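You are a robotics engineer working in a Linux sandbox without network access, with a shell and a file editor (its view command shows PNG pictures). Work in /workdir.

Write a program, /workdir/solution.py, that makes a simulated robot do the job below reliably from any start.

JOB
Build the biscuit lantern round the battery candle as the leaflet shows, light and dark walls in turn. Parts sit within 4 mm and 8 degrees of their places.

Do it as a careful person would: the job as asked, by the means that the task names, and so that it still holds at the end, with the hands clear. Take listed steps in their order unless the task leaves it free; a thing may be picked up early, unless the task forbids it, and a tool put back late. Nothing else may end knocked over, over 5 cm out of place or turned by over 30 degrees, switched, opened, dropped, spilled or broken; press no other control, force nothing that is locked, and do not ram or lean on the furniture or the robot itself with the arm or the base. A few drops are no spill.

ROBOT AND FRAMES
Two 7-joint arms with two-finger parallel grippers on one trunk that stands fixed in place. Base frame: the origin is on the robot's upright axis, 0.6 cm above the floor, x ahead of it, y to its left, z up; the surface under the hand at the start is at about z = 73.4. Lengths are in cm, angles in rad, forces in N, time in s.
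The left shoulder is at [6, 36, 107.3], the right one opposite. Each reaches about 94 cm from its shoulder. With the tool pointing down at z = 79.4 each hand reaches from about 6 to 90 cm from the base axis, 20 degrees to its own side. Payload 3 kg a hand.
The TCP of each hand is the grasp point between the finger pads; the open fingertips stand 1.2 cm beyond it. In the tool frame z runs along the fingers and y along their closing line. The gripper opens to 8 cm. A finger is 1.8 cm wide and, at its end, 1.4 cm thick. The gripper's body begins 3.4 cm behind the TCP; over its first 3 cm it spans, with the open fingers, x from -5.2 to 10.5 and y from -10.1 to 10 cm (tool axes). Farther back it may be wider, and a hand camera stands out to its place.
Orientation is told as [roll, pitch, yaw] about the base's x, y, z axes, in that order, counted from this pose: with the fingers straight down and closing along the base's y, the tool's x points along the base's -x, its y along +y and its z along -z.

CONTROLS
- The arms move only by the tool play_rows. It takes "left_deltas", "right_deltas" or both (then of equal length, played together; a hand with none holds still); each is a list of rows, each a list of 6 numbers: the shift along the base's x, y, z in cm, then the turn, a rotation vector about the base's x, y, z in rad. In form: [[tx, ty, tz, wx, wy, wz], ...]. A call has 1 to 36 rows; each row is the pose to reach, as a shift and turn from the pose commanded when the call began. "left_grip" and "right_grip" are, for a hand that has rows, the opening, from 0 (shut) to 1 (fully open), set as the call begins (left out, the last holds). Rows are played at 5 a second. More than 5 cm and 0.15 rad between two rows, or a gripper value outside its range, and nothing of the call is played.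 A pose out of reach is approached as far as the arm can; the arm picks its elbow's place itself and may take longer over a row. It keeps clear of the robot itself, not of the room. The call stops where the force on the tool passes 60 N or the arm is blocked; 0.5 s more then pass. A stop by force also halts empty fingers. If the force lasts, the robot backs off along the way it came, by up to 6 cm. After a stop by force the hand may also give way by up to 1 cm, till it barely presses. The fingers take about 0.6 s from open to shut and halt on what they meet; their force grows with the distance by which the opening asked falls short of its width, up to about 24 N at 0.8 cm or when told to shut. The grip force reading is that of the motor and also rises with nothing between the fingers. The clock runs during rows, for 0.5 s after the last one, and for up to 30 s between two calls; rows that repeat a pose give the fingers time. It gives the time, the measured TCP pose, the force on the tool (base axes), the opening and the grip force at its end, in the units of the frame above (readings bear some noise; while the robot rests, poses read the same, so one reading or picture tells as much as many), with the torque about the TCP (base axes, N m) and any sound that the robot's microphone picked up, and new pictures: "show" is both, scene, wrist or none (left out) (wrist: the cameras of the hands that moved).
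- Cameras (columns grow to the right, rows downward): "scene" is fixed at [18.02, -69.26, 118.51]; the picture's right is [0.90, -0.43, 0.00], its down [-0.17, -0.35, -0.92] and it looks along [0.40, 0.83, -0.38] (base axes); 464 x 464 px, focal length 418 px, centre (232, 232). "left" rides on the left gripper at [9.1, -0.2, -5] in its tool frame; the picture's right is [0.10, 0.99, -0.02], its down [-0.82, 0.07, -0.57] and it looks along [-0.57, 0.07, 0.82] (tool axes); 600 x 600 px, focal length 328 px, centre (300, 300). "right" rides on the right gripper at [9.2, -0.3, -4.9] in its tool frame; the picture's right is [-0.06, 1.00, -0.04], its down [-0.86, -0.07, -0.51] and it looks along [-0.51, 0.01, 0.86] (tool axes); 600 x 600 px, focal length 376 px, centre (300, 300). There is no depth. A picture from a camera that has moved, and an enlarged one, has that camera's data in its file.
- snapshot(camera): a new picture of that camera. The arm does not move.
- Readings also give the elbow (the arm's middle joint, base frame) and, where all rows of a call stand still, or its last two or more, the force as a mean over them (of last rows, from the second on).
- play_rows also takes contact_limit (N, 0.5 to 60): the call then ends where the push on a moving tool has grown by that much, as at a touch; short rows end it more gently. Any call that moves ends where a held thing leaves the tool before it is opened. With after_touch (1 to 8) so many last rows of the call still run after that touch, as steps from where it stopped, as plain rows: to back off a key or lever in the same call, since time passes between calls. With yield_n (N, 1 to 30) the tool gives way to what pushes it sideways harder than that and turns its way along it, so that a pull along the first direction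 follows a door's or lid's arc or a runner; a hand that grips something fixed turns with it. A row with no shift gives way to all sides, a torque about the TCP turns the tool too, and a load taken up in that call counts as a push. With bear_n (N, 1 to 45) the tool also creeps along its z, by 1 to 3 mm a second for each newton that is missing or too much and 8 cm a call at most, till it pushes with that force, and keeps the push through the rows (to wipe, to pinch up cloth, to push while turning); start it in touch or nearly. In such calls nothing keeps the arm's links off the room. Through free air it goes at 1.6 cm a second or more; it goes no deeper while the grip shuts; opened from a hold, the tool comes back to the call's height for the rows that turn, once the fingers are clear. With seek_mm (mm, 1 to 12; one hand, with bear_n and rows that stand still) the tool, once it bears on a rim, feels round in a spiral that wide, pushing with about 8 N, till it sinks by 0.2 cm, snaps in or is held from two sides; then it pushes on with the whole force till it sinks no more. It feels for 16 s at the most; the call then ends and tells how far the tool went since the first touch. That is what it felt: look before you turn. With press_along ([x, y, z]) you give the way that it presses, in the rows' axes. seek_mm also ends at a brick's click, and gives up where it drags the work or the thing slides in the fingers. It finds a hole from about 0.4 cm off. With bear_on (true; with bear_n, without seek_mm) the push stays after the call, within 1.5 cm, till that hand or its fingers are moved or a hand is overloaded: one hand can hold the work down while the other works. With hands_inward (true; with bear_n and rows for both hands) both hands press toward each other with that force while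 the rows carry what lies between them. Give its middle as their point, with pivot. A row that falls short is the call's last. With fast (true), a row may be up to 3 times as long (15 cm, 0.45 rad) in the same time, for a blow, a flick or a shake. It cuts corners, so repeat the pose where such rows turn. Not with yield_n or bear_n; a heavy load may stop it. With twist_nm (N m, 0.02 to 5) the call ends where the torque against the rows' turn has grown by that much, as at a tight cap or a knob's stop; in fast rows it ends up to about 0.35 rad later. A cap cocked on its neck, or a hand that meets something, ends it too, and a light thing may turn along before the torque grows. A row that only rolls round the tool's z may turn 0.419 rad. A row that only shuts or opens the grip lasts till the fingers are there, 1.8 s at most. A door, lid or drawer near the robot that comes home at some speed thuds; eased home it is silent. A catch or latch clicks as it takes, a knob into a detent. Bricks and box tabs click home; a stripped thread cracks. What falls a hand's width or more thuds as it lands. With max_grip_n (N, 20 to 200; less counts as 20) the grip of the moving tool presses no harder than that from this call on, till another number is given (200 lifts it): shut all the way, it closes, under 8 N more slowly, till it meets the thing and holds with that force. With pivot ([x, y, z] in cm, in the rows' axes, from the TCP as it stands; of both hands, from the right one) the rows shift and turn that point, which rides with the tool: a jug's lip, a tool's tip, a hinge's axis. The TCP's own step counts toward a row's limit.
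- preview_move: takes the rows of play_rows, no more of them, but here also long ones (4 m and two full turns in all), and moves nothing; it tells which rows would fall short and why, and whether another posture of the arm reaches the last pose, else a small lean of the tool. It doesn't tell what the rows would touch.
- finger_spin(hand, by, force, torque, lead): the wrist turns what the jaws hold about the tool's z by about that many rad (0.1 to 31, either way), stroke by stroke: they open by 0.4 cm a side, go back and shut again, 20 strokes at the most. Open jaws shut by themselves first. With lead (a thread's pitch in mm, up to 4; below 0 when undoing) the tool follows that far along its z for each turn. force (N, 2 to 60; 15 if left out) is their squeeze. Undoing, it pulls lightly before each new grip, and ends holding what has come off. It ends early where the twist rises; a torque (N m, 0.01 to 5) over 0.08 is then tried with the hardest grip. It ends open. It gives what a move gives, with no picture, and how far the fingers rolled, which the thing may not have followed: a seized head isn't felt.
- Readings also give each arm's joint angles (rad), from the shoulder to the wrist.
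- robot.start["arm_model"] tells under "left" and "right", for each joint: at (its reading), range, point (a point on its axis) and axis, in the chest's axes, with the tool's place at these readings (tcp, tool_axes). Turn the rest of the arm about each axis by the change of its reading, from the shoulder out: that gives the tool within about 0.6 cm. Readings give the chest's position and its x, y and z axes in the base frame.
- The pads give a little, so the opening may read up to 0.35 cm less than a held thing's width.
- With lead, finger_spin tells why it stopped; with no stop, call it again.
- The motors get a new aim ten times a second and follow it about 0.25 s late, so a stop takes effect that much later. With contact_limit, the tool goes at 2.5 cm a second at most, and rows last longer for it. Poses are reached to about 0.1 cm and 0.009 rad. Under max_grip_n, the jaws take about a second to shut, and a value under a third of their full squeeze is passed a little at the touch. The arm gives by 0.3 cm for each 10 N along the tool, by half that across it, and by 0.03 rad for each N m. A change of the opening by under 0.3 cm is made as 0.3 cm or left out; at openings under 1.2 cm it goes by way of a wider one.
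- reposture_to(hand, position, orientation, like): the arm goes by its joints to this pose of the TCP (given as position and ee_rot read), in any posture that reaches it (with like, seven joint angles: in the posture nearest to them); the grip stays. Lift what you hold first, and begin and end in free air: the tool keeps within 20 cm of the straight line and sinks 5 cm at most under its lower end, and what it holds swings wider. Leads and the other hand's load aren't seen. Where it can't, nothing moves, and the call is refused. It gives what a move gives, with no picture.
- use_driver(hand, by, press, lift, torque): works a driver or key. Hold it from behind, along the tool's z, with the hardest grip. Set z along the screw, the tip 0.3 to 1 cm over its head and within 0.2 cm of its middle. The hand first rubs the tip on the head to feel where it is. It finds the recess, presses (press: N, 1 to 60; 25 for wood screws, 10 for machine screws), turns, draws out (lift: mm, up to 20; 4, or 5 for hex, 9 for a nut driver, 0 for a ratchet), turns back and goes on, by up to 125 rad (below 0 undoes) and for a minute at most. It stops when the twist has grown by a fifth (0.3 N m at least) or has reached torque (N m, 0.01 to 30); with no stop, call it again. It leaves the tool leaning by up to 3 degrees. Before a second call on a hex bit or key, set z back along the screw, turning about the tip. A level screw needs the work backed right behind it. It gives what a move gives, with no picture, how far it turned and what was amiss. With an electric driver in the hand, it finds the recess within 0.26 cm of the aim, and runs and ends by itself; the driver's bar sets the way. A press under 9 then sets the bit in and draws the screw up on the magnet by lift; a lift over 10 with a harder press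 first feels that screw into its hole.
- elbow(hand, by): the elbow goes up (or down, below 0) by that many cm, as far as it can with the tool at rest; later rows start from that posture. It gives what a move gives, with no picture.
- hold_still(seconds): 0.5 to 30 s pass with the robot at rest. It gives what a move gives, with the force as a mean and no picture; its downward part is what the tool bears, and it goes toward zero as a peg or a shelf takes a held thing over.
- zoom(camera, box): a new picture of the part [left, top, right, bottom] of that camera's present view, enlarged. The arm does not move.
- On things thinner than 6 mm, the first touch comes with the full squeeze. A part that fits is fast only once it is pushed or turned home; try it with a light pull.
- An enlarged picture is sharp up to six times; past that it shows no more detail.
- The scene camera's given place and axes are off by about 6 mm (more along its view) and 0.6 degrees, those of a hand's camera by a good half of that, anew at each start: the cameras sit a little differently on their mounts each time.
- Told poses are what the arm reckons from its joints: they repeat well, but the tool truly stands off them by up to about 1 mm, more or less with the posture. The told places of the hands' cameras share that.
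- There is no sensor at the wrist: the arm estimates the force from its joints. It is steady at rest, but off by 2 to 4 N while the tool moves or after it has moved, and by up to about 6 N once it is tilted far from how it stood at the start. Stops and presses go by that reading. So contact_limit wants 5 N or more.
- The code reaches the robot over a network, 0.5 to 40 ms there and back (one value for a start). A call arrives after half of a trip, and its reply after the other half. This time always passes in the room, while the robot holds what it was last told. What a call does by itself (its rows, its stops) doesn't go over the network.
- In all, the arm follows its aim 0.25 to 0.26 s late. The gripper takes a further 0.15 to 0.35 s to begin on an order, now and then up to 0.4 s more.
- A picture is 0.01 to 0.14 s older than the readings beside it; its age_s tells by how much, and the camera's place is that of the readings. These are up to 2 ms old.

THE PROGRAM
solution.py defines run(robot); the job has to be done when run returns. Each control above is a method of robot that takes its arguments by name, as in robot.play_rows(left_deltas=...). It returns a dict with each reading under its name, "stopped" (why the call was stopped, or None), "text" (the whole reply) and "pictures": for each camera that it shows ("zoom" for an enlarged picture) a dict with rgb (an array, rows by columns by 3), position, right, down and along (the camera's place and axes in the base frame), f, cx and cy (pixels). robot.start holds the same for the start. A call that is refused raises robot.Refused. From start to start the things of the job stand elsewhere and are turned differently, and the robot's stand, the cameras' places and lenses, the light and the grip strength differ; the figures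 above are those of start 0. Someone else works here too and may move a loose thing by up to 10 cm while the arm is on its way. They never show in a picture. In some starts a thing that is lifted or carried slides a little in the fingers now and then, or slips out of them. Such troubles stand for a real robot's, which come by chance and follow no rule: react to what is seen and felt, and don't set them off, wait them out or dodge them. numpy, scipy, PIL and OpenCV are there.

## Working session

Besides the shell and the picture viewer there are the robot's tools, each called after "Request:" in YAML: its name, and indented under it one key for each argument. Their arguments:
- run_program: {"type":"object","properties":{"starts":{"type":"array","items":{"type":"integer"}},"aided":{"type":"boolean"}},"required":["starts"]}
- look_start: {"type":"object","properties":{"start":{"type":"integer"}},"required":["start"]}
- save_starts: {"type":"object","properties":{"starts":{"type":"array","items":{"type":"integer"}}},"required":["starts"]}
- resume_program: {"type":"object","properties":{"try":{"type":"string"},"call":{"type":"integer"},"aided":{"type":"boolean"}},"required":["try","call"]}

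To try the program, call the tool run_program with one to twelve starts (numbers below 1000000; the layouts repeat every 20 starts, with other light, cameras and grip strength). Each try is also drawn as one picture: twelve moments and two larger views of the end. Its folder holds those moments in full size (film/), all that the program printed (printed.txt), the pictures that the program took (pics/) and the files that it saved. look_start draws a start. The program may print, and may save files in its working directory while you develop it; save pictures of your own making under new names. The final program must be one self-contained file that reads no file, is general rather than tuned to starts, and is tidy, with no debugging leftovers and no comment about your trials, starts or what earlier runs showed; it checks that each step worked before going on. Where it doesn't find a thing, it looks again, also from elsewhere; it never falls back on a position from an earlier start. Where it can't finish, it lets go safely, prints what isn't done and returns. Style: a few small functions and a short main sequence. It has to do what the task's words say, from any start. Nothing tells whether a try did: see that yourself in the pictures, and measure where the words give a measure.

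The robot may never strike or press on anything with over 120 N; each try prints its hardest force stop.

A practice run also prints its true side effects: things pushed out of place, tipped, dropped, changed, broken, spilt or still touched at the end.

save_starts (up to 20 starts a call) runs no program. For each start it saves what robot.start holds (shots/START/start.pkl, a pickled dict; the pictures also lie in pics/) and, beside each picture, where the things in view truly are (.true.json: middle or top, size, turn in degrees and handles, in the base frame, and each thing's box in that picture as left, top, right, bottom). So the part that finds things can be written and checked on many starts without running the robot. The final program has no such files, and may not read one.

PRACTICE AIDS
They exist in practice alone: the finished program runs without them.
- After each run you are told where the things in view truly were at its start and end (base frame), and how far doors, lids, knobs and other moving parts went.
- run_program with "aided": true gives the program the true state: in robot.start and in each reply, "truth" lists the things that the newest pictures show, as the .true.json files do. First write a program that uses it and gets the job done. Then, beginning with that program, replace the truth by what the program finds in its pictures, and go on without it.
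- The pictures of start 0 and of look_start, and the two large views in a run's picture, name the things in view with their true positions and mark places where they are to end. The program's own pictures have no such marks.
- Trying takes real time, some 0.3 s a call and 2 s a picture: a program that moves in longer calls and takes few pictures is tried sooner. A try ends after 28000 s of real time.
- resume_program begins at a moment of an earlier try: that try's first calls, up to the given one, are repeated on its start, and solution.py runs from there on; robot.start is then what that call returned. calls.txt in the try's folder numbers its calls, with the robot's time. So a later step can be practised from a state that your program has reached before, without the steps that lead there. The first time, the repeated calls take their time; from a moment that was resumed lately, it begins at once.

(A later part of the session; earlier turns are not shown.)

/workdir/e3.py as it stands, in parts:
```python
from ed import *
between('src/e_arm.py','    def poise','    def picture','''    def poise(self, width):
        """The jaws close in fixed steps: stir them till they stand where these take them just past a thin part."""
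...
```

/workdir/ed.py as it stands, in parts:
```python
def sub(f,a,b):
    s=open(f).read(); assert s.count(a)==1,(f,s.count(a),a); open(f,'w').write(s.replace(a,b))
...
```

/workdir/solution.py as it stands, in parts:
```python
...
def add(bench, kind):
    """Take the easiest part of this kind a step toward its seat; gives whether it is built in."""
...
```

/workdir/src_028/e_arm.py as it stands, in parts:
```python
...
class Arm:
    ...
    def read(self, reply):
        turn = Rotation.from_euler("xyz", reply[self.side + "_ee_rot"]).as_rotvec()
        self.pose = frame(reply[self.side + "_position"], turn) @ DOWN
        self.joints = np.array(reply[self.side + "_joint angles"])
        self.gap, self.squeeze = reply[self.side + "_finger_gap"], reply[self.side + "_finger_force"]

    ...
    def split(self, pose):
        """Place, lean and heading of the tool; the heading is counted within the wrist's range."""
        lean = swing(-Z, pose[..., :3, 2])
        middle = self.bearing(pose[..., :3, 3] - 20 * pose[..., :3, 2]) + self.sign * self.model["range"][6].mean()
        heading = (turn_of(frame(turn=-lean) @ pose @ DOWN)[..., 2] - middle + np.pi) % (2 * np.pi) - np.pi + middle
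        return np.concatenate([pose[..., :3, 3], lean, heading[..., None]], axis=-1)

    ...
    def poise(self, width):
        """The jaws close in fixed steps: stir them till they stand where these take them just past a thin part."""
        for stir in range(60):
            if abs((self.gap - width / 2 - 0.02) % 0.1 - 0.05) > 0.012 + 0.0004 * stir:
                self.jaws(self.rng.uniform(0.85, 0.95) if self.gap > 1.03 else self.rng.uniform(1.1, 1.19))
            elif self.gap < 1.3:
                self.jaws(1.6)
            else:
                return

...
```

```bash
cd /workdir && cat src/f_setup.py src/g_bench.py
```

```text
# ---------------------------------------------------------------- finding the base and truing the cameras

def spot_base(view, height):
    """How well the white double ring of the base shows on a level plane at this height, where, and how large."""
    cell, best = 0.25, (0, None, 1)
    ground = np.mgrid[30:105:cell, -45:50:cell, 0:1].T[0] + height * Z
    pixels = view.project(ground)
    blue = ndimage.gaussian_filter(view.colours(pixels)[..., 2] * view.shows(pixels), 1.2)
    spread = np.sqrt(ndimage.uniform_filter(blue ** 2, 61) - ndimage.uniform_filter(blue, 61) ** 2 + 0.002)
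    radius = np.hypot(*np.mgrid[-30:31, -30:31]) * cell
    for size in np.arange(0.84, 1.13, 0.02):
        pattern = np.interp(radius / size, [1.5, 2.1, 2.7, 3.5, 4.2, 4.8, 5.5, 6.5], [0, 0.8, 0, 0, 1, 0.6, 1, 0])
        score = cv2.filter2D(blue, -1, (pattern - pattern.mean()) / pattern.std() / pattern.size) / spread
        best = max(best, (score.max(), ground.reshape(-1, 3)[score.argmax()], size), key=lambda found: found[0])
    return best


def seek_base(arms):
    """Rough place of the base's rails, from one outlook after another till they show clearly."""
    for ahead, aside, heading in (50, 26, 0.5), (56, 12, 0.1), (48, 30, 0), (62, 24, 1.0):
        found = []
        for arm in arms:
            arm.other.park()
            arm.move(frame([ahead, arm.sign * aside, 108], -arm.sign * heading * Z) @ DOWN)
            found.append(spot_base(arm.picture(), TABLE + 4))
        score, place, _ = max(found, key=lambda spot: spot[0])
        if score > 0.6:
            return place
    raise Trouble("the base was not found")


def sight_base(view, shape, height):
    """Pose of a base of scale 1 that fits this picture, or None."""
    score, place, size = spot_base(view, height)
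    if score < 0.4:
        return None
    place = view.pose[:3, 3] + (place - view.pose[:3, 3]) / size
    give = np.diag([0.4, 0.4, 0, 0.01, 0.01, 0.07])
    give[:3, 2] = 0.03 * (place - view.pose[:3, 3])
    starts = frame(place - 2.6 * Z) @ spun(np.radians([-24, -12, 0, 12, 24]))
    pose, quality = max((fit(shape, start, [view], give) for start in starts), key=lambda found: found[1])
    pose, quality = fit(shape, max(pose @ spun(circle(6)), key=np.trace), [view], give)
    return pose if quality > 0.6 else None


def sight_all_round(arm, shape, place):
    """(Arm, tool pose, base as the camera sees it) from several sides; the rails also give the camera's white."""
    rails = moved(spun(circle(6)), [[5.45, y, RAIL] for y in range(-2, 3)]).reshape(-1, 3)
    sightings, whites = [], []
    arm.other.park()
    for heading, distance, lean in (1.2, 25, 0), (0, 42, 0), (0, 30, 0.55), (0, 23, 0), (-1.5, 36, 0.4), (-2.9, 25, 0):
        arm.play([arm.vantage(place, arm.bearing(place) + arm.sign * heading, distance, lean)] * 3, pace=4)
        view = arm.picture(place - Z, 11)
        pose = sight_base(view, shape, place[2])
        if pose is not None:
            sightings.append((arm, arm.pose, inv(view.pose) @ pose))
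            whites.append(view.colours(view.project(moved(pose, rails))) * view.white)
    if len(sightings) < 3:
        raise Trouble("the base does not show clearly")
    arm.white = np.percentile(np.vstack(whites), 75, axis=0)
    return sightings


def true_up(arms, sightings):
    """Pose and scale of the base on which the sightings agree once the cameras' mounts are corrected."""
    def errors(x):
        mounts = {arm: arm.mount @ frame(fix[:3], fix[3:]) for arm, fix in zip(arms, x[5:].reshape(2, 6))}
        misses = [twist_of(inv(frame(x[:3], x[3] * Z)) @ tool @ mounts[arm] @ frame(seen[:3, 3] * x[4], turn_of(seen)))
                  for arm, tool, seen in sightings]
        return np.r_[np.ravel(misses / np.repeat([0.03, 0.0015], 3)), x[5:] / np.repeat([0.3, 0.006] * 2, 3)]

    arm, tool, seen = sightings[0]
    start = np.r_[twist_of(tool @ arm.mount @ seen)[[0, 1, 2, 5]], 1, np.zeros(12)]
    x = optimize.least_squares(errors, start, loss="soft_l1", f_scale=1.5, x_scale="jac").x
    if np.percentile(abs(errors(x)), 85) > 6:
        raise Trouble("the views of the base do not agree")
    for arm, fix in zip(arms, x[5:].reshape(2, 6)):
        arm.mount = arm.mount @ frame(fix[:3], fix[3:])
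    return frame(x[:3], x[3] * Z), x[4]


# ---------------------------------------------------------------- what stands where

STILL, LEANING = np.diag([0.1, 0.1, 0.04, 0.01, 0.01, 0.03]), np.diag([0.25, 0.25, 0.15, 0.1, 0.1, 0.08])
SLIDING = np.diag([0.2, 0.2, 0.02, 0.001, 0.001, 0.03])
LANDMARKS = {"base": SLIDING, "roof": np.diag([0.2, 0.2, 0.03, 0.004, 0.004, 0.03])}


class Bench:
    """The two arms, the board, the parts that lie loose or are built in, and what was seen beside the board."""

    def __init__(self, arms):
        place, shape = seek_base(arms), Shape(*SOLIDS["base"])
        sightings = [seen for arm in arms[::-1] for seen in sight_all_round(arm, shape, place)]
        self.board, self.scale = true_up(arms, sightings)
        self.shapes = {kind: Shape(*[solid * self.scale for solid in solids]) for kind, solids in SOLIDS.items()}
        self.holders, self.base = self.thing("holders", self.board), self.thing("base", self.board)
        self.arms, self.built, self.loose = arms, [self.base], []
        self.surveys, self.unsure, self.clutter = 0, False, np.zeros((0, 3))
        self.failed_grips, self.vain_looks = [], []

    def thing(self, kind, pose):
        return Thing(kind, self.shapes[kind], pose)

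    def without(self, *things):
        return [thing for thing in [self.holders] + self.built + self.loose if thing not in things]

    def missing(self):
        return list((Counter(STEPS) - Counter(thing.kind for thing in self.without())).elements())

    def wants(self, part):
        """Whether such a part is still missing, and it neither floats beside the board nor lies in a known thing."""
        corners = moved(inv(self.board) @ part.pose, part.shape.corners)
        afloat = self.beyond(corners.mean(axis=0)).max() > 2.5 and corners[:, 2].min() > -0.6
        return part.kind in self.missing() and not afloat and not any(overlap(part, thing) for thing in self.without())

    def sway(self):
        """How far the mouth of the roof's tube stands off the base's axis."""
        roof = next((thing for thing in self.built if thing.kind == "roof"), self.base)
        return ((roof.pose - self.base.pose) @ [0, 0, TUBE * self.scale, 1])[:3] * [1, 1, 0]

    def beyond(self, places):
        """How far places, in the board's frame, lie beyond its front or rear edge, and beyond its sides."""
        return abs(places[..., :2] - BOARD_MIDDLE * self.scale) - BOARD_HALF * self.scale

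    def screens(self, thing):
        """Triangles of the neighbours that may hide the thing."""
        return [moved(near.pose, near.shape.triangles) for near in self.without(thing)
                if norm(near.middle - thing.middle) < near.shape.radius + 14]

    def in_view(self, thing, view):
        """Share of the thing that the view can show."""
        points = moved(thing.pose, thing.shape.points[::20])
        covered = hidden(view.pose[:3, 3], points, np.vstack(view.screens + self.screens(thing)))
        return np.mean(view.shows(view.project(points)) & ~covered)

    def check_round(self, part, view):
        """Make sure that the loose parts round this one, as far as the view shows them, stand where they were seen."""
        near = [other for other in self.loose if 0 < norm(other.middle - part.middle) < 18]
        for other in [other for other in near if self.in_view(other, view) > 0.6]:
            if fit(other.shape, other.pose, [view], LEANING, self.screens(other))[1] < 0.35:
                self.loose.remove(other)
                self.detect([view], [])
                raise Trouble(f"the {other.kind} has moved")

    def refit(self, thing, views, give, tries=1, least=0.42):
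        """Put the thing's model where the views show it; gives how well they do, or 0 if they do not."""
        rng, screens, quality = np.random.default_rng(0), self.screens(thing), -1
        for attempt in range(tries):
            spread = max(1, attempt / 8)
            start = nudged(thing.pose, give @ rng.normal(0, 1.5 * spread * (attempt > 0), 6))
            found = fit(thing.shape, start, views, give * np.sqrt(spread), screens)
            if found[1] > max(quality + 0.02 * spread, 0.58 * (spread > 1.5) - 0.01):
                pose, quality = found
            if quality > max(0.7 - 0.01 * attempt, 0.58):
                break
        colour = likeness(thing.kind, thing.shape, pose, views)
        if quality < (least if colour > 0.1 else 0.6):
            return 0
        change = pose @ inv(thing.pose)
        for rider in self.built[self.built.index(thing):] if thing in self.built else [thing]:
            rider.pose = change @ rider.pose
        return quality * (colour + 1e-3) ** 0.3

    def weigh(self, part, views, tries):
        """How well the nearest views show the part: a tall one as it stands; with more tries, leaning or tipped."""
        near = sorted(views, key=lambda view: (not view.shows(view.project(part.middle)),
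                                               norm(view.pose[:3, 3] - part.middle)))[:4]
        upright = part.pose[2, 2] > 0.999 and part.shape.radius > 3.2
        merit = self.refit(part, near, 1.5 * SLIDING) if upright else 0
        if not upright or merit < 0.5 and tries > 1:
            merit = self.refit(part, near, LEANING, tries) or merit
        if 0 < merit < 0.55 and tries > 1 and part.pose[2, 2] < 0.85:
            merit = self.refit(part, near, part.give(frame(part.middle), [0.3] * 3 + [0.17] * 3), 2 * tries)
        if part.kind in WALLS:
            part.kind = max(WALLS, key=lambda kind: likeness(kind, part.shape, part.pose, near))
        return merit

    def detect(self, views, guesses):
        """Add the missing parts that the views show clearly to the loose ones; gives those that are in doubt."""
        sheets, known = Survey(views, self.board), list(self.loose)
        tried = [(self.weigh(part, views, tries=6), 0.3, part) for part in guesses]
        for fallen in False, True:
            for kind, count in Counter(self.missing()).items():
                poses = rests(kind, self.shapes[kind], -BOARD_THICKNESS * self.scale, fallen)
                for score, pose in sheets.peaks(kind, self.shapes[kind], poses, 3 + 3 * count):
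                    part = self.thing(kind, pose)
                    tried.append((self.weigh(part, views, tries=1), score, part))
            self.loose = list(known)
            for merit, _, part in sorted(tried, key=lambda entry: -entry[0]):
                if merit > (0.4 if part.pose[2, 2] > 0.85 else 0.55) and self.wants(part):
                    self.loose.append(part)
        return [part for *_, part in sorted(tried, key=lambda entry: -entry[0] - entry[1])]


def overlap(part, thing):
    """Whether much of the part lies inside the thing."""
    points, skin = moved(inv(thing.pose) @ part.pose, part.shape.points[::10]), thing.shape.skin
    distance, nearest = cKDTree(skin[:, :3]).query(points)
    outward = np.sum((points - skin[nearest, :3]) * skin[nearest, 3:6], axis=1)
    inside = (distance < 1) & (outward < 0.3 * distance - 0.15)
    centred = norm(part.middle - thing.middle) < 0.5 and thing.kind != "roof"
    return centred or np.mean(inside) > 0.08 or np.mean(distance < 0.25) > 0.55


class Relief:
    """Height of the bench at each place: near to what it is, padded, and wide of all that may stand off the board."""
    CELL, HALF = 0.2, 300

    def __init__(self, bench, things):
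        self.board = bench.board
        self.places = (np.indices((2 * self.HALF,) * 2).transpose(1, 2, 0) - self.HALF) * self.CELL
        beyond = bench.beyond(self.places)
        self.outside = beyond.max(axis=2)
        ground = np.where(self.outside < 0.2, 0, -BOARD_THICKNESS * bench.scale)
        tops = np.full(ground.shape, -9.0)
        np.maximum.at(tops, *self.cells(bench.clutter - 0.4 * Z))
        tops = ndimage.maximum_filter(tops, 5)
        for thing in things:
            np.maximum.at(tops, *self.cells(moved(thing.pose, thing.shape.points)))
        behind = np.interp(beyond[..., 0] * (self.places[..., 0] > 0), [1, 6, 8], [-1.4, 6, 27])
        beside = np.where(beyond[..., 1] > 2.5, 8.5, -9)
        self.near = np.maximum(ground + 0.1, ndimage.maximum_filter(tops, 3) + 0.2)
        self.padded = np.maximum(ground, ndimage.maximum_filter(tops, 11) + 0.6)
        self.wide = np.max([self.padded, behind, beside], axis=0)

    def cells(self, points):
        x, y, z = np.moveaxis(moved(inv(self.board), points), -1, 0)
        return tuple(np.clip(a / self.CELL + self.HALF + 0.5, 0, 2 * self.HALF - 1).astype(int) for a in (x, y)), z

    def rise(self, points):
        """How far the points have to rise to be well clear of everything."""
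        cells, height = self.cells(points)
        return (self.wide[cells] - height).max(axis=-1)

    def strain(self, poses, points):
        """How far the points have to rise, in each pose, to be just clear, and how awkward the pose is then."""
        cells, height = self.cells(moved(poses, points))
        rise = (self.near[cells] - height).max(axis=1, initial=0)
        crowding = sum(np.sqrt(np.clip(level[cells] - height - rise[:, None], 0, 1).mean(axis=1))
                       for level in (self.padded, self.wide))
        return rise, 0.5 * rise + 2 * crowding + 1.2 * np.arccos(np.clip(-poses[:, 2, 2], -1, 1))

    def reached(self, arm, poses):
        """Which poses the arm reaches with its forearm clear."""
        reached, _, joints = arm.solve(poses)
        cells, height = self.cells(arm.forearm(joints))
        return reached & (height > self.padded[cells]).all(axis=1)

    def free_spots(self, radius):
        """Poses, in the board's frame, at the most open places on its front half."""
        room = np.minimum(ndimage.distance_transform_edt(self.near < 0.5) * self.CELL, 1 - self.outside)
        room = room * (self.places[..., 0] < 0)
        room = (room * (room == ndimage.maximum_filter(room, 25))).ravel()
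        spots = []
        for index in np.argsort(-room)[:200]:
            place = np.r_[self.places.reshape(-1, 2)[index], 0]
            if room[index] >= min(room.max(), radius + 2) and all(norm(place - spot) > 4 for spot in spots):
                spots.append(place)
        return frame(spots[:4])
```

```bash
cd /workdir && cat src/h_plan.py src/i_job.py
```

```text
# ---------------------------------------------------------------- planning

PITCHES = np.unique(np.outer(np.radians([0, 10, 20, 28, 36, 45, 55, 70, 90, 105, 120]), [1, -1]))
OPENING, LETTING_GO = 1.0, 0.6


@dataclass
class Site:
    """Where a part is to go: poses on the thing that bears it, how deep it goes in, how far it may slide home."""
    bearer: Thing
    seats: np.ndarray
    depth: float = 0.0
    slide: float = 0.1

    def holds(self, part):
        """Whether the part sits in one of the seats; a wall has to stand plumb for the roof to go in."""
        middle, slant = frame(part.shape.middle), [0.032 if part.kind in WALLS else 0.1, 0.1, 0.132]
        misses = inv(self.bearer.pose @ self.seats @ middle) @ part.pose @ middle
        return np.any((norm(misses[:, :3, 3], axis=1) < 0.35) & (abs(turn_of(misses)) < slant).all(axis=1))


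def site_for(bench, kind):
    offset, headings, depth, slide = SEATS[kind]
    seats = spun(circle(headings)) @ frame(offset * bench.scale)
    if kind in FLAT:
        seats = np.vstack([seats @ spun(np.pi / 2), seats @ spun(-np.pi / 2)])
    taken = [inv(bench.base.pose) @ thing.pose for thing in bench.built if thing.kind == kind]
    free = [all(norm((seat - pose)[:3, 3]) > 2 for pose in taken) for seat in seats]
    return Site(bench.base, seats[free], depth * bench.scale, slide)


def rest_sites(bench, part):
    """Open places on the board for setting the part down: standing (the crescent on its rim), or else lying."""
    relief, sites = Relief(bench, bench.without(*[arm.held for arm in bench.arms])), []
    spots, sides = relief.free_spots(part.shape.radius), spun(np.pi / 2, X) @ spun(circle(FLAT.get(part.kind, 48)))
    standing = spun([EDGEWISE, -EDGEWISE] if part.kind == "crescent" else [0], Y)
    lying = sides[[np.argmax(sides[:, 2, :3] @ part.pose[2, :3])]]
    for ways, slide in (standing, 0.1), (lying, 1.5):
        ways = (spun(circle(12))[:, None] @ ways).reshape(-1, 4, 4) @ frame(-part.shape.middle)
        seats = spots[:, None] @ raised(ways, -moved(ways, part.shape.corners)[..., 2].min(axis=1))
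        sites.append(Site(bench.holders, seats.reshape(-1, 4, 4), slide=slide if part.kind in FLAT else 0.6))
    return sites


def width_of(part, tool):
    """Width of the part, where it is gripped, along the jaws' closing line; a slight slant does not count."""
    corners = part.shape.corners[part.shape.corners[:, 2] > (2 * DECK if part.kind in ("roof", "crescent") else -1)]
    line = tool[:3, 1] @ part.pose[:3, :3]
    return np.ptp(corners @ unit(line * (abs(line) > 0.15)))


def best_ending(arm, relief, site, holds, costs, width):
    """(Cost, index of the hold, seat) of the easiest way to bring a part so held to one of the site's seats."""
    ends = site.bearer.pose @ site.seats[:, None] @ inv(holds)
    rise, cost = np.swapaxes([relief.strain(tools, arm.points(width + LETTING_GO)) for tools in ends], 0, 1)
    cost = cost + costs + 0.08 * abs(arm.split(ends)[..., 6] - arm.bearing(ends[..., :3, 3]))
    cost += 1.5 * np.maximum(arm.sign * ends[..., 1, 2] - 0.35, 0)
    options = np.argwhere((rise <= site.slide) & (ends[..., 2, 2] < -0.35))
    options = options[np.argsort(cost[tuple(options.T)])]
    for first in range(0, len(options), 200):
        batch = options[first:first + 200]
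        for seat, hold in batch[relief.reached(arm, ends[tuple(batch.T)])]:
            return cost[seat, hold], hold, site.seats[seat]
    return np.inf, None, None


def plan(bench, part, site, ignored=()):
    """(Cost, arm, tool pose for the grip, seat) of the easiest way to take the part to the site, or None."""
    relief, routes = Relief(bench, bench.without(part, *ignored)), []
    part = part.turned_over() if part.capsized else part
    for (height, slack, headings, awkward), arm in itertools.product(GRIPS[part.kind], bench.arms):
        if awkward and any(route[0] < awkward for route in routes):
            continue
        tools = part.pose @ frame(height * bench.scale * Z) @ headings[:, None] @ DOWN @ spun(PITCHES, Y)
        tools = tools[(tools[..., 2, 2] < -0.5) & (abs(tools[..., 2, 1]) < 0.25)]
        if len(tools) == 0 or arm.sign * part.middle[1] < -22:
            continue
        width = width_of(part, tools[0])
        rise, costs = relief.strain(tools, arm.points(width + OPENING))
        tools = raised(tools, rise)
        costs += 0.08 * abs(arm.split(tools)[:, 6] - arm.bearing(part.middle)) - 0.01 * arm.sign * part.middle[1]
        costs += abs(tools[:, 2, 1]) + awkward
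        for failed in bench.failed_grips:
            costs += 3 * (norm((tools - failed)[:, :3, 3], axis=1) < 2) * (abs(tools[:, :3, 1] @ failed[:3, 1]) > 0.9)
        roomy = moved(inv(tools) @ part.pose, part.shape.corners)[..., 2].min(axis=-1) > -2.7
        free = roomy & (rise <= slack) & relief.reached(arm, tools)
        if free.any():
            cost, index, seat = best_ending(arm, relief, site, inv(tools[free]) @ part.pose, costs[free], width)
            routes += [(cost, arm, tools[free][index], seat)] * (index is not None)
    return min(routes, key=lambda route: route[0], default=None)


def plan_ahead(bench, part, site, later):
    """As plan, but to a seat from which the part can be taken on to one of the later sites, if there are any."""
    site = copy.copy(site)
    while len(site.seats) and (route := plan(bench, part, site)):
        parked = bench.thing(part.kind, site.bearer.pose @ route[3])
        if not later or any(plan(bench, parked, onward, [part]) for onward in later):
            return route
        site.seats = site.seats[norm(site.seats - route[3], axis=(1, 2)) > 0.72]
    return None


def blocker(bench, part, site):
    """One of the fewest loose neighbours without which the part could be taken to the site, or None."""
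    near = [other for other in bench.loose if 0 < norm(other.middle - part.middle) < 14]
    near.sort(key=lambda other: norm(other.middle - part.middle))
    for count in 1, 2, 3:
        for others in itertools.combinations(near[:5], count):
            if plan(bench, part, site, others):
                return others[0]
    return None


def hemmed_in(bench, part):
    """Whether the part would be hard to take at its turn, with the lantern's walls and roof standing by then."""
    future, earlier = copy.copy(bench), STEPS[:STEPS.index(part.kind)]
    future.built, future.loose = [bench.base], [other for other in bench.loose if other.kind not in earlier]
    for kind in earlier:
        site = site_for(future, kind)
        future.built.append(bench.thing(kind, site.bearer.pose @ site.seats[0]))
    route = plan(future, part, site_for(future, part.kind), future.loose)
    return route is None or route[0] > 2.2


def outlook(bench, arm, part, end, hold):
    """Pose from which the other arm, well clear of this one, best sees the part on its way into the seat."""
    watcher, pose = arm.other, raised(end, 2) @ hold
    target, points = moved(pose, [part.shape.middle])[0], moved(pose, part.shape.edges[::8, 0])
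    headings = watcher.sign * np.radians(np.arange(-95, 40, 15))
    turned = (spun(headings)[:, None] @ spun([-0.45, -0.7], Y)).reshape(-1, 4, 4)
    poses = np.vstack([watcher.facing(target, turned, distance) for distance in (36, 43, 50, 58)] + [[watcher.home]])
    reached, limbs, _ = watcher.solve(poses)
    worker = arm.solve(arm.path([arm.aim, raised(end, 12), end], 4))[1]
    apart = cKDTree(np.vstack(worker)).query(np.hstack([limbs, (2 * limbs + limbs[-1]) / 3]))[0].min(axis=1)
    walls = [moved(thing.pose, thing.shape.triangles) for thing in bench.without(part) if thing.kind in WALLS]
    forearm = [LINK.triangles + point for point in worker[-1, :6]]
    screens = np.vstack([arm.screen(end, width_of(part, part.pose @ inv(hold))) + 2 * Z] + forearm + walls)
    eyes, own = (poses @ watcher.mount)[:, :3, 3], unit((end @ arm.mount)[:3, 3] - target)
    worth = np.array([np.mean(~hidden(eye, points, screens)) for eye in eyes]) + 0.05
    worth *= (0.3 + norm(np.cross(unit(eyes - target), own), axis=1)) / np.sqrt(norm(eyes - target, axis=1))
    if part.kind in FLAT:
        worth *= 0.1 + abs(unit(eyes - target) @ end[:3, 1])
    worth *= reached & (apart > 19) & (poses[:, 2, 3] > bench.board[2, 3] + 22)
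    return poses[np.argmax(worth[:-1])] if worth[:-1].any() else watcher.home


# ---------------------------------------------------------------- looking

def travel(bench, arm, goal, gap=None):
    """Take the hand, and what it holds, over everything on the bench to above the goal."""
    points = arm.points(max(arm.gap, gap or 0))
    if arm.held:
        points = np.vstack([points, moved(arm.hold, arm.held.shape.points[::3])])
    way = arm.path([arm.aim, arm.aim, goal], 1.5)
    swept = np.concatenate([moved(way, points), arm.forearm(arm.solve(way)[2])], axis=1)
    height = np.max(way[:, 2, 3] + Relief(bench, bench.without(arm.held)).rise(swept)) + (3.5 if arm.held else 1.5)
    start, end = (raised(pose, max(0, height - pose[2, 3])) for pose in (arm.aim, goal))
    arm.move(start, start, start, end, end, pace=3, gap=gap)


def look_round(bench, target, headings, distance, radius=None):
    """Views of the target from these sides, taken by the nearer arm."""
    arm = min(bench.arms, key=lambda arm: norm(arm.shoulder - target))
    arm.other.park()
    if abs(arm.joints[2]) > 0.7:
        arm.park()
    views = []
    for heading in headings:
        travel(bench, arm, arm.vantage(target, arm.bearing(target) + arm.sign * heading, distance), gap=8)
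        views.append(arm.picture(target, radius) if radius else arm.picture())
    return views


def survey(bench, guesses=()):
    """Find the loose parts: look over the whole board, each time from other places, then closely at doubtful ones."""
    views, turn, outward = [], 0.45 * np.sin(2.0 * bench.surveys), 4 * (bench.surveys % 3)
    bench.surveys += 1
    for arm in sorted(bench.arms, key=lambda arm: -norm(arm.aim - arm.home)):
        arm.other.park()
        for x, y, heading in (-4, 3, 0), (-10, 22, 0), (-12, 20, -1.57), (8, 18, -1.57):
            target = moved(bench.board, [[x, (y + outward) * arm.sign, 0]])[0]
            arm.play([arm.vantage(target, (heading + turn) * arm.sign, 37)] * 2, pace=4)
            views.append(arm.picture())
    if len(bench.built) == 1 and not bench.refit(bench.base, views[::4], SLIDING):
        base = bench.base
        base.pose = Survey(views, bench.board).peaks("base", base.shape, rests("base", base.shape, 0, False), 1)[0][1]
        bench.refit(base, views[::4], 2 * SLIDING, tries=4)
    guesses, bench.loose = bench.loose + list(guesses), []
    doubts = (part for part in bench.detect(views, guesses)
              if bench.wants(part) and all(norm(part.middle - spot) > 2.5 for spot in bench.vain_looks[-9:]))
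    for part in itertools.islice(doubts, 5):
        spot, count = part.middle, len(bench.loose)
        bench.detect(look_round(bench, spot, (1.2, 0, -1.5), 30, part.shape.radius + 4), [part])
        bench.vain_looks += [spot] * (len(bench.loose) == count)


def find_top(bench, part, views, merit):
    """Turn the part's model over where the part is, or may just as well be, the other way up."""
    pose = part.pose
    if part.kind == "dome":
        part.pose = part.turned_over().pose
        if bench.refit(part, views, LEANING, tries=6) < merit * 0.85 ** pose[2, 2]:
            part.pose = pose
    elif part.kind in WALLS and pose[2, 2] < 0.99 and upside_down(part, bench.scale, views):
        part.pose = part.turned_over().pose
    elif part.kind.endswith("ring") and pose[2, 2] < 0:
        part.pose = part.turned_over().pose


def inspect(bench, part):
    """Fit the part's model to views from close by; near a side of the board, also see what stands beside it."""
    place = moved(inv(bench.board), [part.middle])[0]
    if place[2] < 3.6 and bench.beyond(place)[1] > -7:
        ground = part.middle - place[2] * Z
        points = level_outlines(look_round(bench, ground, (1.5, 0, -1.5, -3), 36), ground)
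        keep = bench.beyond(moved(inv(bench.board), points))[:, 1] > 1.2
        for thing in bench.loose:
            keep &= cKDTree(moved(thing.pose, thing.shape.points) / [1, 1, 2]).query(points / [1, 1, 2])[0] > 1.4
        bench.clutter = points[keep]
    views = look_round(bench, part.middle, (-1.5, 0), 26, part.shape.radius + 2)
    merit = bench.refit(part, views, LEANING, tries=6, least=0.5)
    if not merit:
        raise Trouble(f"the {part.kind} is not where it was seen")
    find_top(bench, part, views, merit)
    return views


# ---------------------------------------------------------------- handling

def approach(bench, arm, part, tool):
    arm.other.park()
    travel(bench, arm, tool, gap=width_of(part, tool) + OPENING)


def pick(bench, arm, part, tool, views):
    """Check from just above that the part is still there, take it and lift it."""
    hold, width = inv(tool) @ part.pose, width_of(part, tool)
    above = moved(part.pose, part.shape.corners)[:, 2].max() + 2.5 - tool[2, 3]
    if width < 1:
        arm.poise(width)
    bench.failed_grips.append(tool)
    arm.move(raised(tool, above), raised(tool, above), pace=0.45, contact_limit=9)
    view = arm.picture()
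    if bench.in_view(part, view) > 0.2 and not all(bench.refit(part, more + [view], STILL) for more in ([], views)):
        raise Trouble(f"the {part.kind} has moved")
    bench.check_round(part, view)
    tool = frame((part.pose @ inv(hold) - tool)[:3, 3] * [1, 1, 0]) @ tool
    arm.move(tool, tool, pace=0.35, contact_limit=9)
    unsteady = part.pose[2, 2] > 0.9 and (part.kind == "crescent" or part.kind in FLAT and width > 1)
    if not arm.pinch(width, once=unsteady):
        arm.jaws(width + OPENING)
        raise Trouble(f"the grip on the {part.kind} failed")
    bench.failed_grips.pop()
    arm.held, arm.hold, arm.source = part, inv(arm.pose) @ part.pose, tool
    arm.move(raised(tool, 2.5), pace=0.6)


def watch(bench, arm, part, site):
    """Views of the part from both hands; over the lantern, those that show the lantern, made to agree on its place."""
    def track(thing, views):
        return bench.refit(thing, views, LANDMARKS[thing.kind], tries=24, least=0.33)

    far = bench.base.middle if site.depth else part.middle
    views = [arm.other.picture((part.middle + far) / 2, norm(part.middle - far) / 2 + 7), arm.picture()]
    if not site.depth:
        return views
    marks = [thing for thing in bench.built if thing.kind in LANDMARKS]
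    places = {view: marks[-1].pose[:3, 3] for view in views if track(marks[-1], [view])}
    if len(places) == 2 and norm(error := np.subtract(*places.values())) < 1.5:
        views[0].pose = frame(-error) @ views[0].pose
    for thing in marks if places else []:
        track(thing, list(places))
    if not places or norm(bench.sway()) > 1.5:
        raise Trouble("the lantern is not where it was seen")
    return list(places)


def locate(bench, arm, site):
    """See how the part lies in the fingers."""
    part = arm.held
    if not arm.grips():
        raise Trouble(f"the {part.kind} has slipped out of the fingers")
    rock = 0.05 if part.kind in FLAT and arm.gap > 1 else 0.015
    give = part.give(arm.pose, [0.25, 0.06, 0.3, rock, 0.06, rock])
    if not bench.refit(part, watch(bench, arm, part, site), give, tries=50):
        raise Trouble(f"the {part.kind} does not show in the fingers")
    arm.hold = inv(arm.pose) @ part.pose


def place(bench, arm, site, seat):
    """Line the held part up over the seat, lower it, and let go once the cameras show that it has gone in.

    A part that sits on the roof's tube first draws the roof back to the middle of the walls."""
    def tool(height):
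        return frame(height * Z + bench.sway() * bool(site.depth)) @ site.bearer.pose @ seat @ inv(arm.hold)

    part = arm.held
    travel(bench, arm, tool(site.depth + 1))
    locate(bench, arm, site)
    for _ in range(4):
        arm.move(tool((arm.pose - tool(0))[2, 3]), tool(site.depth + 0.8), tool(site.depth + 0.8), pace=1)
        locate(bench, arm, site)
        if not site.depth:
            bench.check_round(part, arm.picture())
        short = Relief(bench, bench.without(part)).strain(tool(0)[None], arm.points(arm.gap + LETTING_GO))[0][0]
        arm.move(tool(site.depth + 0.35), pace=0.3)
        arm.play([tool(short - 0.05)] * 2, pace=0.2, contact_limit=8)
        locate(bench, arm, site)
        if (arm.pose - tool(short))[2, 3] < 0.25 and norm((arm.pose - tool(short)) @ arm.hold[:, 3]) < 0.6:
            if site.depth and norm(bench.sway()) > 0.15:
                arm.play([frame(-bench.sway() - 0.05 * unit(bench.sway())) @ arm.aim] * 2, pace=0.1, contact_limit=8)
            return let_go(arm)
        arm.move(raised(arm.aim, (tool(site.depth + 0.8) - arm.aim)[2, 3]), pace=0.5)
    raise Trouble(f"the {part.kind} does not go into its seat")


def let_go(arm):
    part, arm.held = arm.held, None
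    arm.jaws(width_of(part, arm.pose) + LETTING_GO)
    above = moved(part.pose, part.shape.corners)[:, 2].max() + 2.5 - arm.aim[2, 3]
    arm.move(arm.aim, raised(arm.aim, above), raised(arm.aim, above), pace=0.6)


def seated(bench, arm, part, site, seat):
    """Whether the cameras show the part, let go, in its seat."""
    views = watch(bench, arm, part, site)
    part.pose = site.bearer.pose @ seat
    return bench.refit(part, views, 1.5 * STILL, tries=4) and site.holds(part)


def carry(bench, part, site, route, views):
    """Take the part to the site with one arm while the other one watches."""
    _, arm, tool, seat = route
    approach(bench, arm, part, tool)
    hold = inv(tool) @ part.pose
    arm.other.play([outlook(bench, arm, part, raised(site.bearer.pose @ seat @ inv(hold), site.depth), hold)], 4, gap=8)
    pick(bench, arm, part, tool, views)
    place(bench, arm, site, seat)
    if not seated(bench, arm, part, site, seat):
        raise Trouble(f"the {part.kind} does not sit right")
    travel(bench, arm, arm.aim)


def take_over(bench, taker, part):
    """Centre the open jaws on the part that the other hand holds, and grip; gives whether both fingers bear on it."""
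    width = width_of(part, taker.pose)
    taker.jaws(width + OPENING)
    if not bench.refit(part, [taker.picture()], LEANING, tries=8):
        return False
    for _ in range(8):
        offset = moved(inv(taker.pose), [part.middle])[0, 1]
        if abs(offset) < 0.025:
            break
        taker.move(*[taker.aim @ frame(0.6 * offset * Y)] * 2)
    return taker.pinch(width, once=False) and taker.gap < taker.other.gap + 0.08


def turn_over(bench, part, route, views):
    """Lift the capsized part with one hand, pass it to the other one, which faces it, and set it down upright."""
    giver, taker, tool = route[1], route[1].other, route[2]
    approach(bench, giver, part, tool)
    pick(bench, giver, part, tool, views)
    giver.park()
    crosswise = np.arctan2(giver.hold[1, 1], giver.hold[1, 0])
    meetings = frame(giver.chest + 46 * X) @ spun(giver.sign * np.pi / 2, X) @ spun(circle(24))
    ends = {giver: meetings @ inv(giver.hold), taker: meetings @ frame(1.2 * Z, crosswise * Z) @ DOWN}
    best = np.argmin(sum(arm.split(ends[arm])[:, 6] ** 2 + 99 * ~arm.solve(ends[arm])[0] for arm in ends))
    giver.move(*[ends[giver][best]] * 2, pace=2)
    taker.move(*[ends[taker][best] @ frame(-8 * Z)] * 2, gap=8)
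    locate(bench, giver, rest_sites(bench, part)[0])
    taker.move(*[part.pose @ inv(meetings[best]) @ ends[taker][best]] * 2, pace=0.45, contact_limit=9)
    keeper = taker if any(take_over(bench, taker, part) for _ in range(4)) else giver
    keeper.held, keeper.hold, keeper.other.held = part, inv(keeper.pose) @ part.pose, None
    keeper.other.jaws(keeper.gap + 2 * OPENING)
    keeper.other.move(keeper.other.aim @ frame(-10 * Z), pace=1)
    stand_back(bench)


def advance(bench, part, site=None, depth=0):
    """Bring the part to the site, or else it or a neighbour that is in the way aside; gives whether it is there."""
    views = inspect(bench, part)
    if site and site.holds(part):
        return True
    goals = [site] * bool(site) + rest_sites(bench, part)
    for goal, later in [(goal, goals[:i]) for i, goal in enumerate(goals)] + [(goal, []) for goal in goals[1:]]:
        route = plan_ahead(bench, part, goal, later)
        if route and part.capsized:
            turn_over(bench, part, route, views)
            return False
        if route:
            carry(bench, part, goal, route, views)
            return goal is site
        neighbour = depth < 2 and not plan(bench, part, goal) and blocker(bench, part, goal)
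        if neighbour and (goal is not site or part.kind in FLAT or neighbour.kind not in FLAT):
            return advance(bench, neighbour, depth=depth + 1)
    raise Trouble(f"the {part.kind} cannot be gripped where it is")


def set_down(bench, arm):
    """Put what the hand holds on an open place on the board, or else back where it was taken."""
    relief, goal = Relief(bench, bench.without(arm.held)), arm.source
    for site in rest_sites(bench, arm.held):
        site.slide = 2.0
        seat = best_ending(arm, relief, site, arm.hold[None], 0, arm.gap)[2]
        if seat is not None:
            goal = bench.board @ seat @ inv(arm.hold)
            break
    arm.other.park()
    travel(bench, arm, goal)
    arm.play([goal], pace=0.3, contact_limit=8)
    let_go(arm)


def stand_back(bench):
    """Set down what a hand still holds and lift both hands clear."""
    for arm in bench.arms:
        if arm.held and not arm.grips():
            arm.held = None
        arm.play([raised(arm.aim, 2)] * 2, pace=0.6)
        if arm.held:
            set_down(bench, arm)
        travel(bench, arm, arm.aim)


# ---------------------------------------------------------------- the job

def make_room(bench, kind):
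    """Set the part aside, while it can still be reached, if the lantern would hem it in; gives whether it is free."""
    hemmed = [part for part in bench.loose if part.kind == kind and hemmed_in(bench, part)]
    return not hemmed or advance(bench, hemmed[0])


def add(bench, kind):
    """Take the easiest part of this kind a step toward its seat; gives whether it is built in."""
    site, parts = site_for(bench, kind), [part for part in bench.loose if part.kind == kind]
    if not parts:
        raise Trouble(f"no {kind} was found")
    part = min(parts, key=lambda part: -99 if site.holds(part) else (plan(bench, part, site) or [99])[0])
    if advance(bench, part, site):
        bench.loose.remove(part)
        bench.built.append(part)
    return part in bench.built


def persist(bench, step, kind, tries):
    """Repeat the step till it is done, standing back and looking afresh after any trouble; gives whether it is done."""
    for _ in range(tries):
        try:
            if bench.unsure:
                stand_back(bench)
                seats = bench.base.pose @ site_for(bench, kind).seats[:STEPS.count(kind) * (step is add)]
                survey(bench, [bench.thing(kind, seat) for seat in seats])
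            bench.unsure = False
            if step(bench, kind):
                return True
        except Trouble as trouble:
            bench.unsure = True
            print(f"Trouble: {trouble}")
    return False


def run(robot):
    left, right = arms = [Arm(robot, "left"), Arm(robot, "right")]
    left.other, right.other = right, left
    steps = list(STEPS)
    try:
        bench = Bench(arms)
        while bench.missing() and bench.surveys < 3:
            survey(bench)
        for kind in "roof", "large ring", "small ring", "dome":
            persist(bench, make_room, kind, tries=3)
        while steps and persist(bench, add, steps[0], tries=12):
            steps.pop(0)
        stand_back(bench)
    except (Trouble, robot.Refused) as trouble:
        print(f"Trouble: {trouble}")
    for arm in arms:
        arm.park()
    print(f"Not done: {', '.join(steps)}." if steps else "The lantern is built.")
```

```bash
cd /workdir && python3 - <<'E'
from ed import *
sub('src/e_arm.py','for stir in range(60):','for stir in range(100):')
E
./build.sh && cp -r src src_029 && awk 'length>120{print FILENAME": "FNR": "length}' solution.py; python3 - <<'E'
import ast,re,collections
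s=open('/workdir/solution.py').read()
t=ast.parse(s)
names=collections.Counter(re.findall(r'[A-Za-z_]\w*',s))
defs=set()
for n in ast.walk(t):
    if isinstance(n,(ast.FunctionDef,ast.ClassDef)): defs.add(n.name)
    if isinstance(n,ast.Name) and isinstance(n.ctx,ast.Store): defs.add(n.id)
    if isinstance(n,ast.Attribute) and isinstance(n.ctx,ast.Store): defs.add(n.attr)
    if isinstance(n,ast.arg): defs.add(n.arg)
    if isinstance(n,ast.alias): defs.add((n.asname or n.name).split('.')[0])
print('once:',[d for d in defs if names[d]<2])
# unused locals / args per function
for f in ast.walk(t):
    if isinstance(f,ast.FunctionDef):
        st={n.id for n in ast.walk(f) if isinstance(n,ast.Name) and isinstance(n.ctx,ast.Store)}|{a.arg for a in f.args.args}
        ld={n.id for n in ast.walk(f) if isinstance(n,ast.Name) and isinstance(n.ctx,ast.Load)}
        u=st-ld-{'_','self'}
        if u: print(f.name,u)
print([l for l in s.splitlines() if re.search(r'open\(|pickle|truth|print\(|start \d|trial|debug',l)])
E
cat build.sh; md5sum solution.py
```

```text
once: ['run']
['        trials = np.vstack([best, rng.multivariate_normal(best, cover, count)])', '        index = np.clip(np.rint((trials - start) @ shifts.T), -span, span).astype(int) + span', '        score = support[rows, index].mean(axis=1) - 0.002 * np.sum(trials ** 2, axis=1)', '        elite = trials[np.argsort(-score)[:25]]', '            print(f"Trouble: {trouble}")', '        print(f"Trouble: {trouble}")', '    print(f"Not done: {\', \'.join(steps)}." if steps else "The lantern is built.")']
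#!/bin/sh
cat src/*.py "$@" > solution.py && python3 -c "import solution"
c8aaf115ecd4992d004d5b27b80ba7f4  solution.py
```

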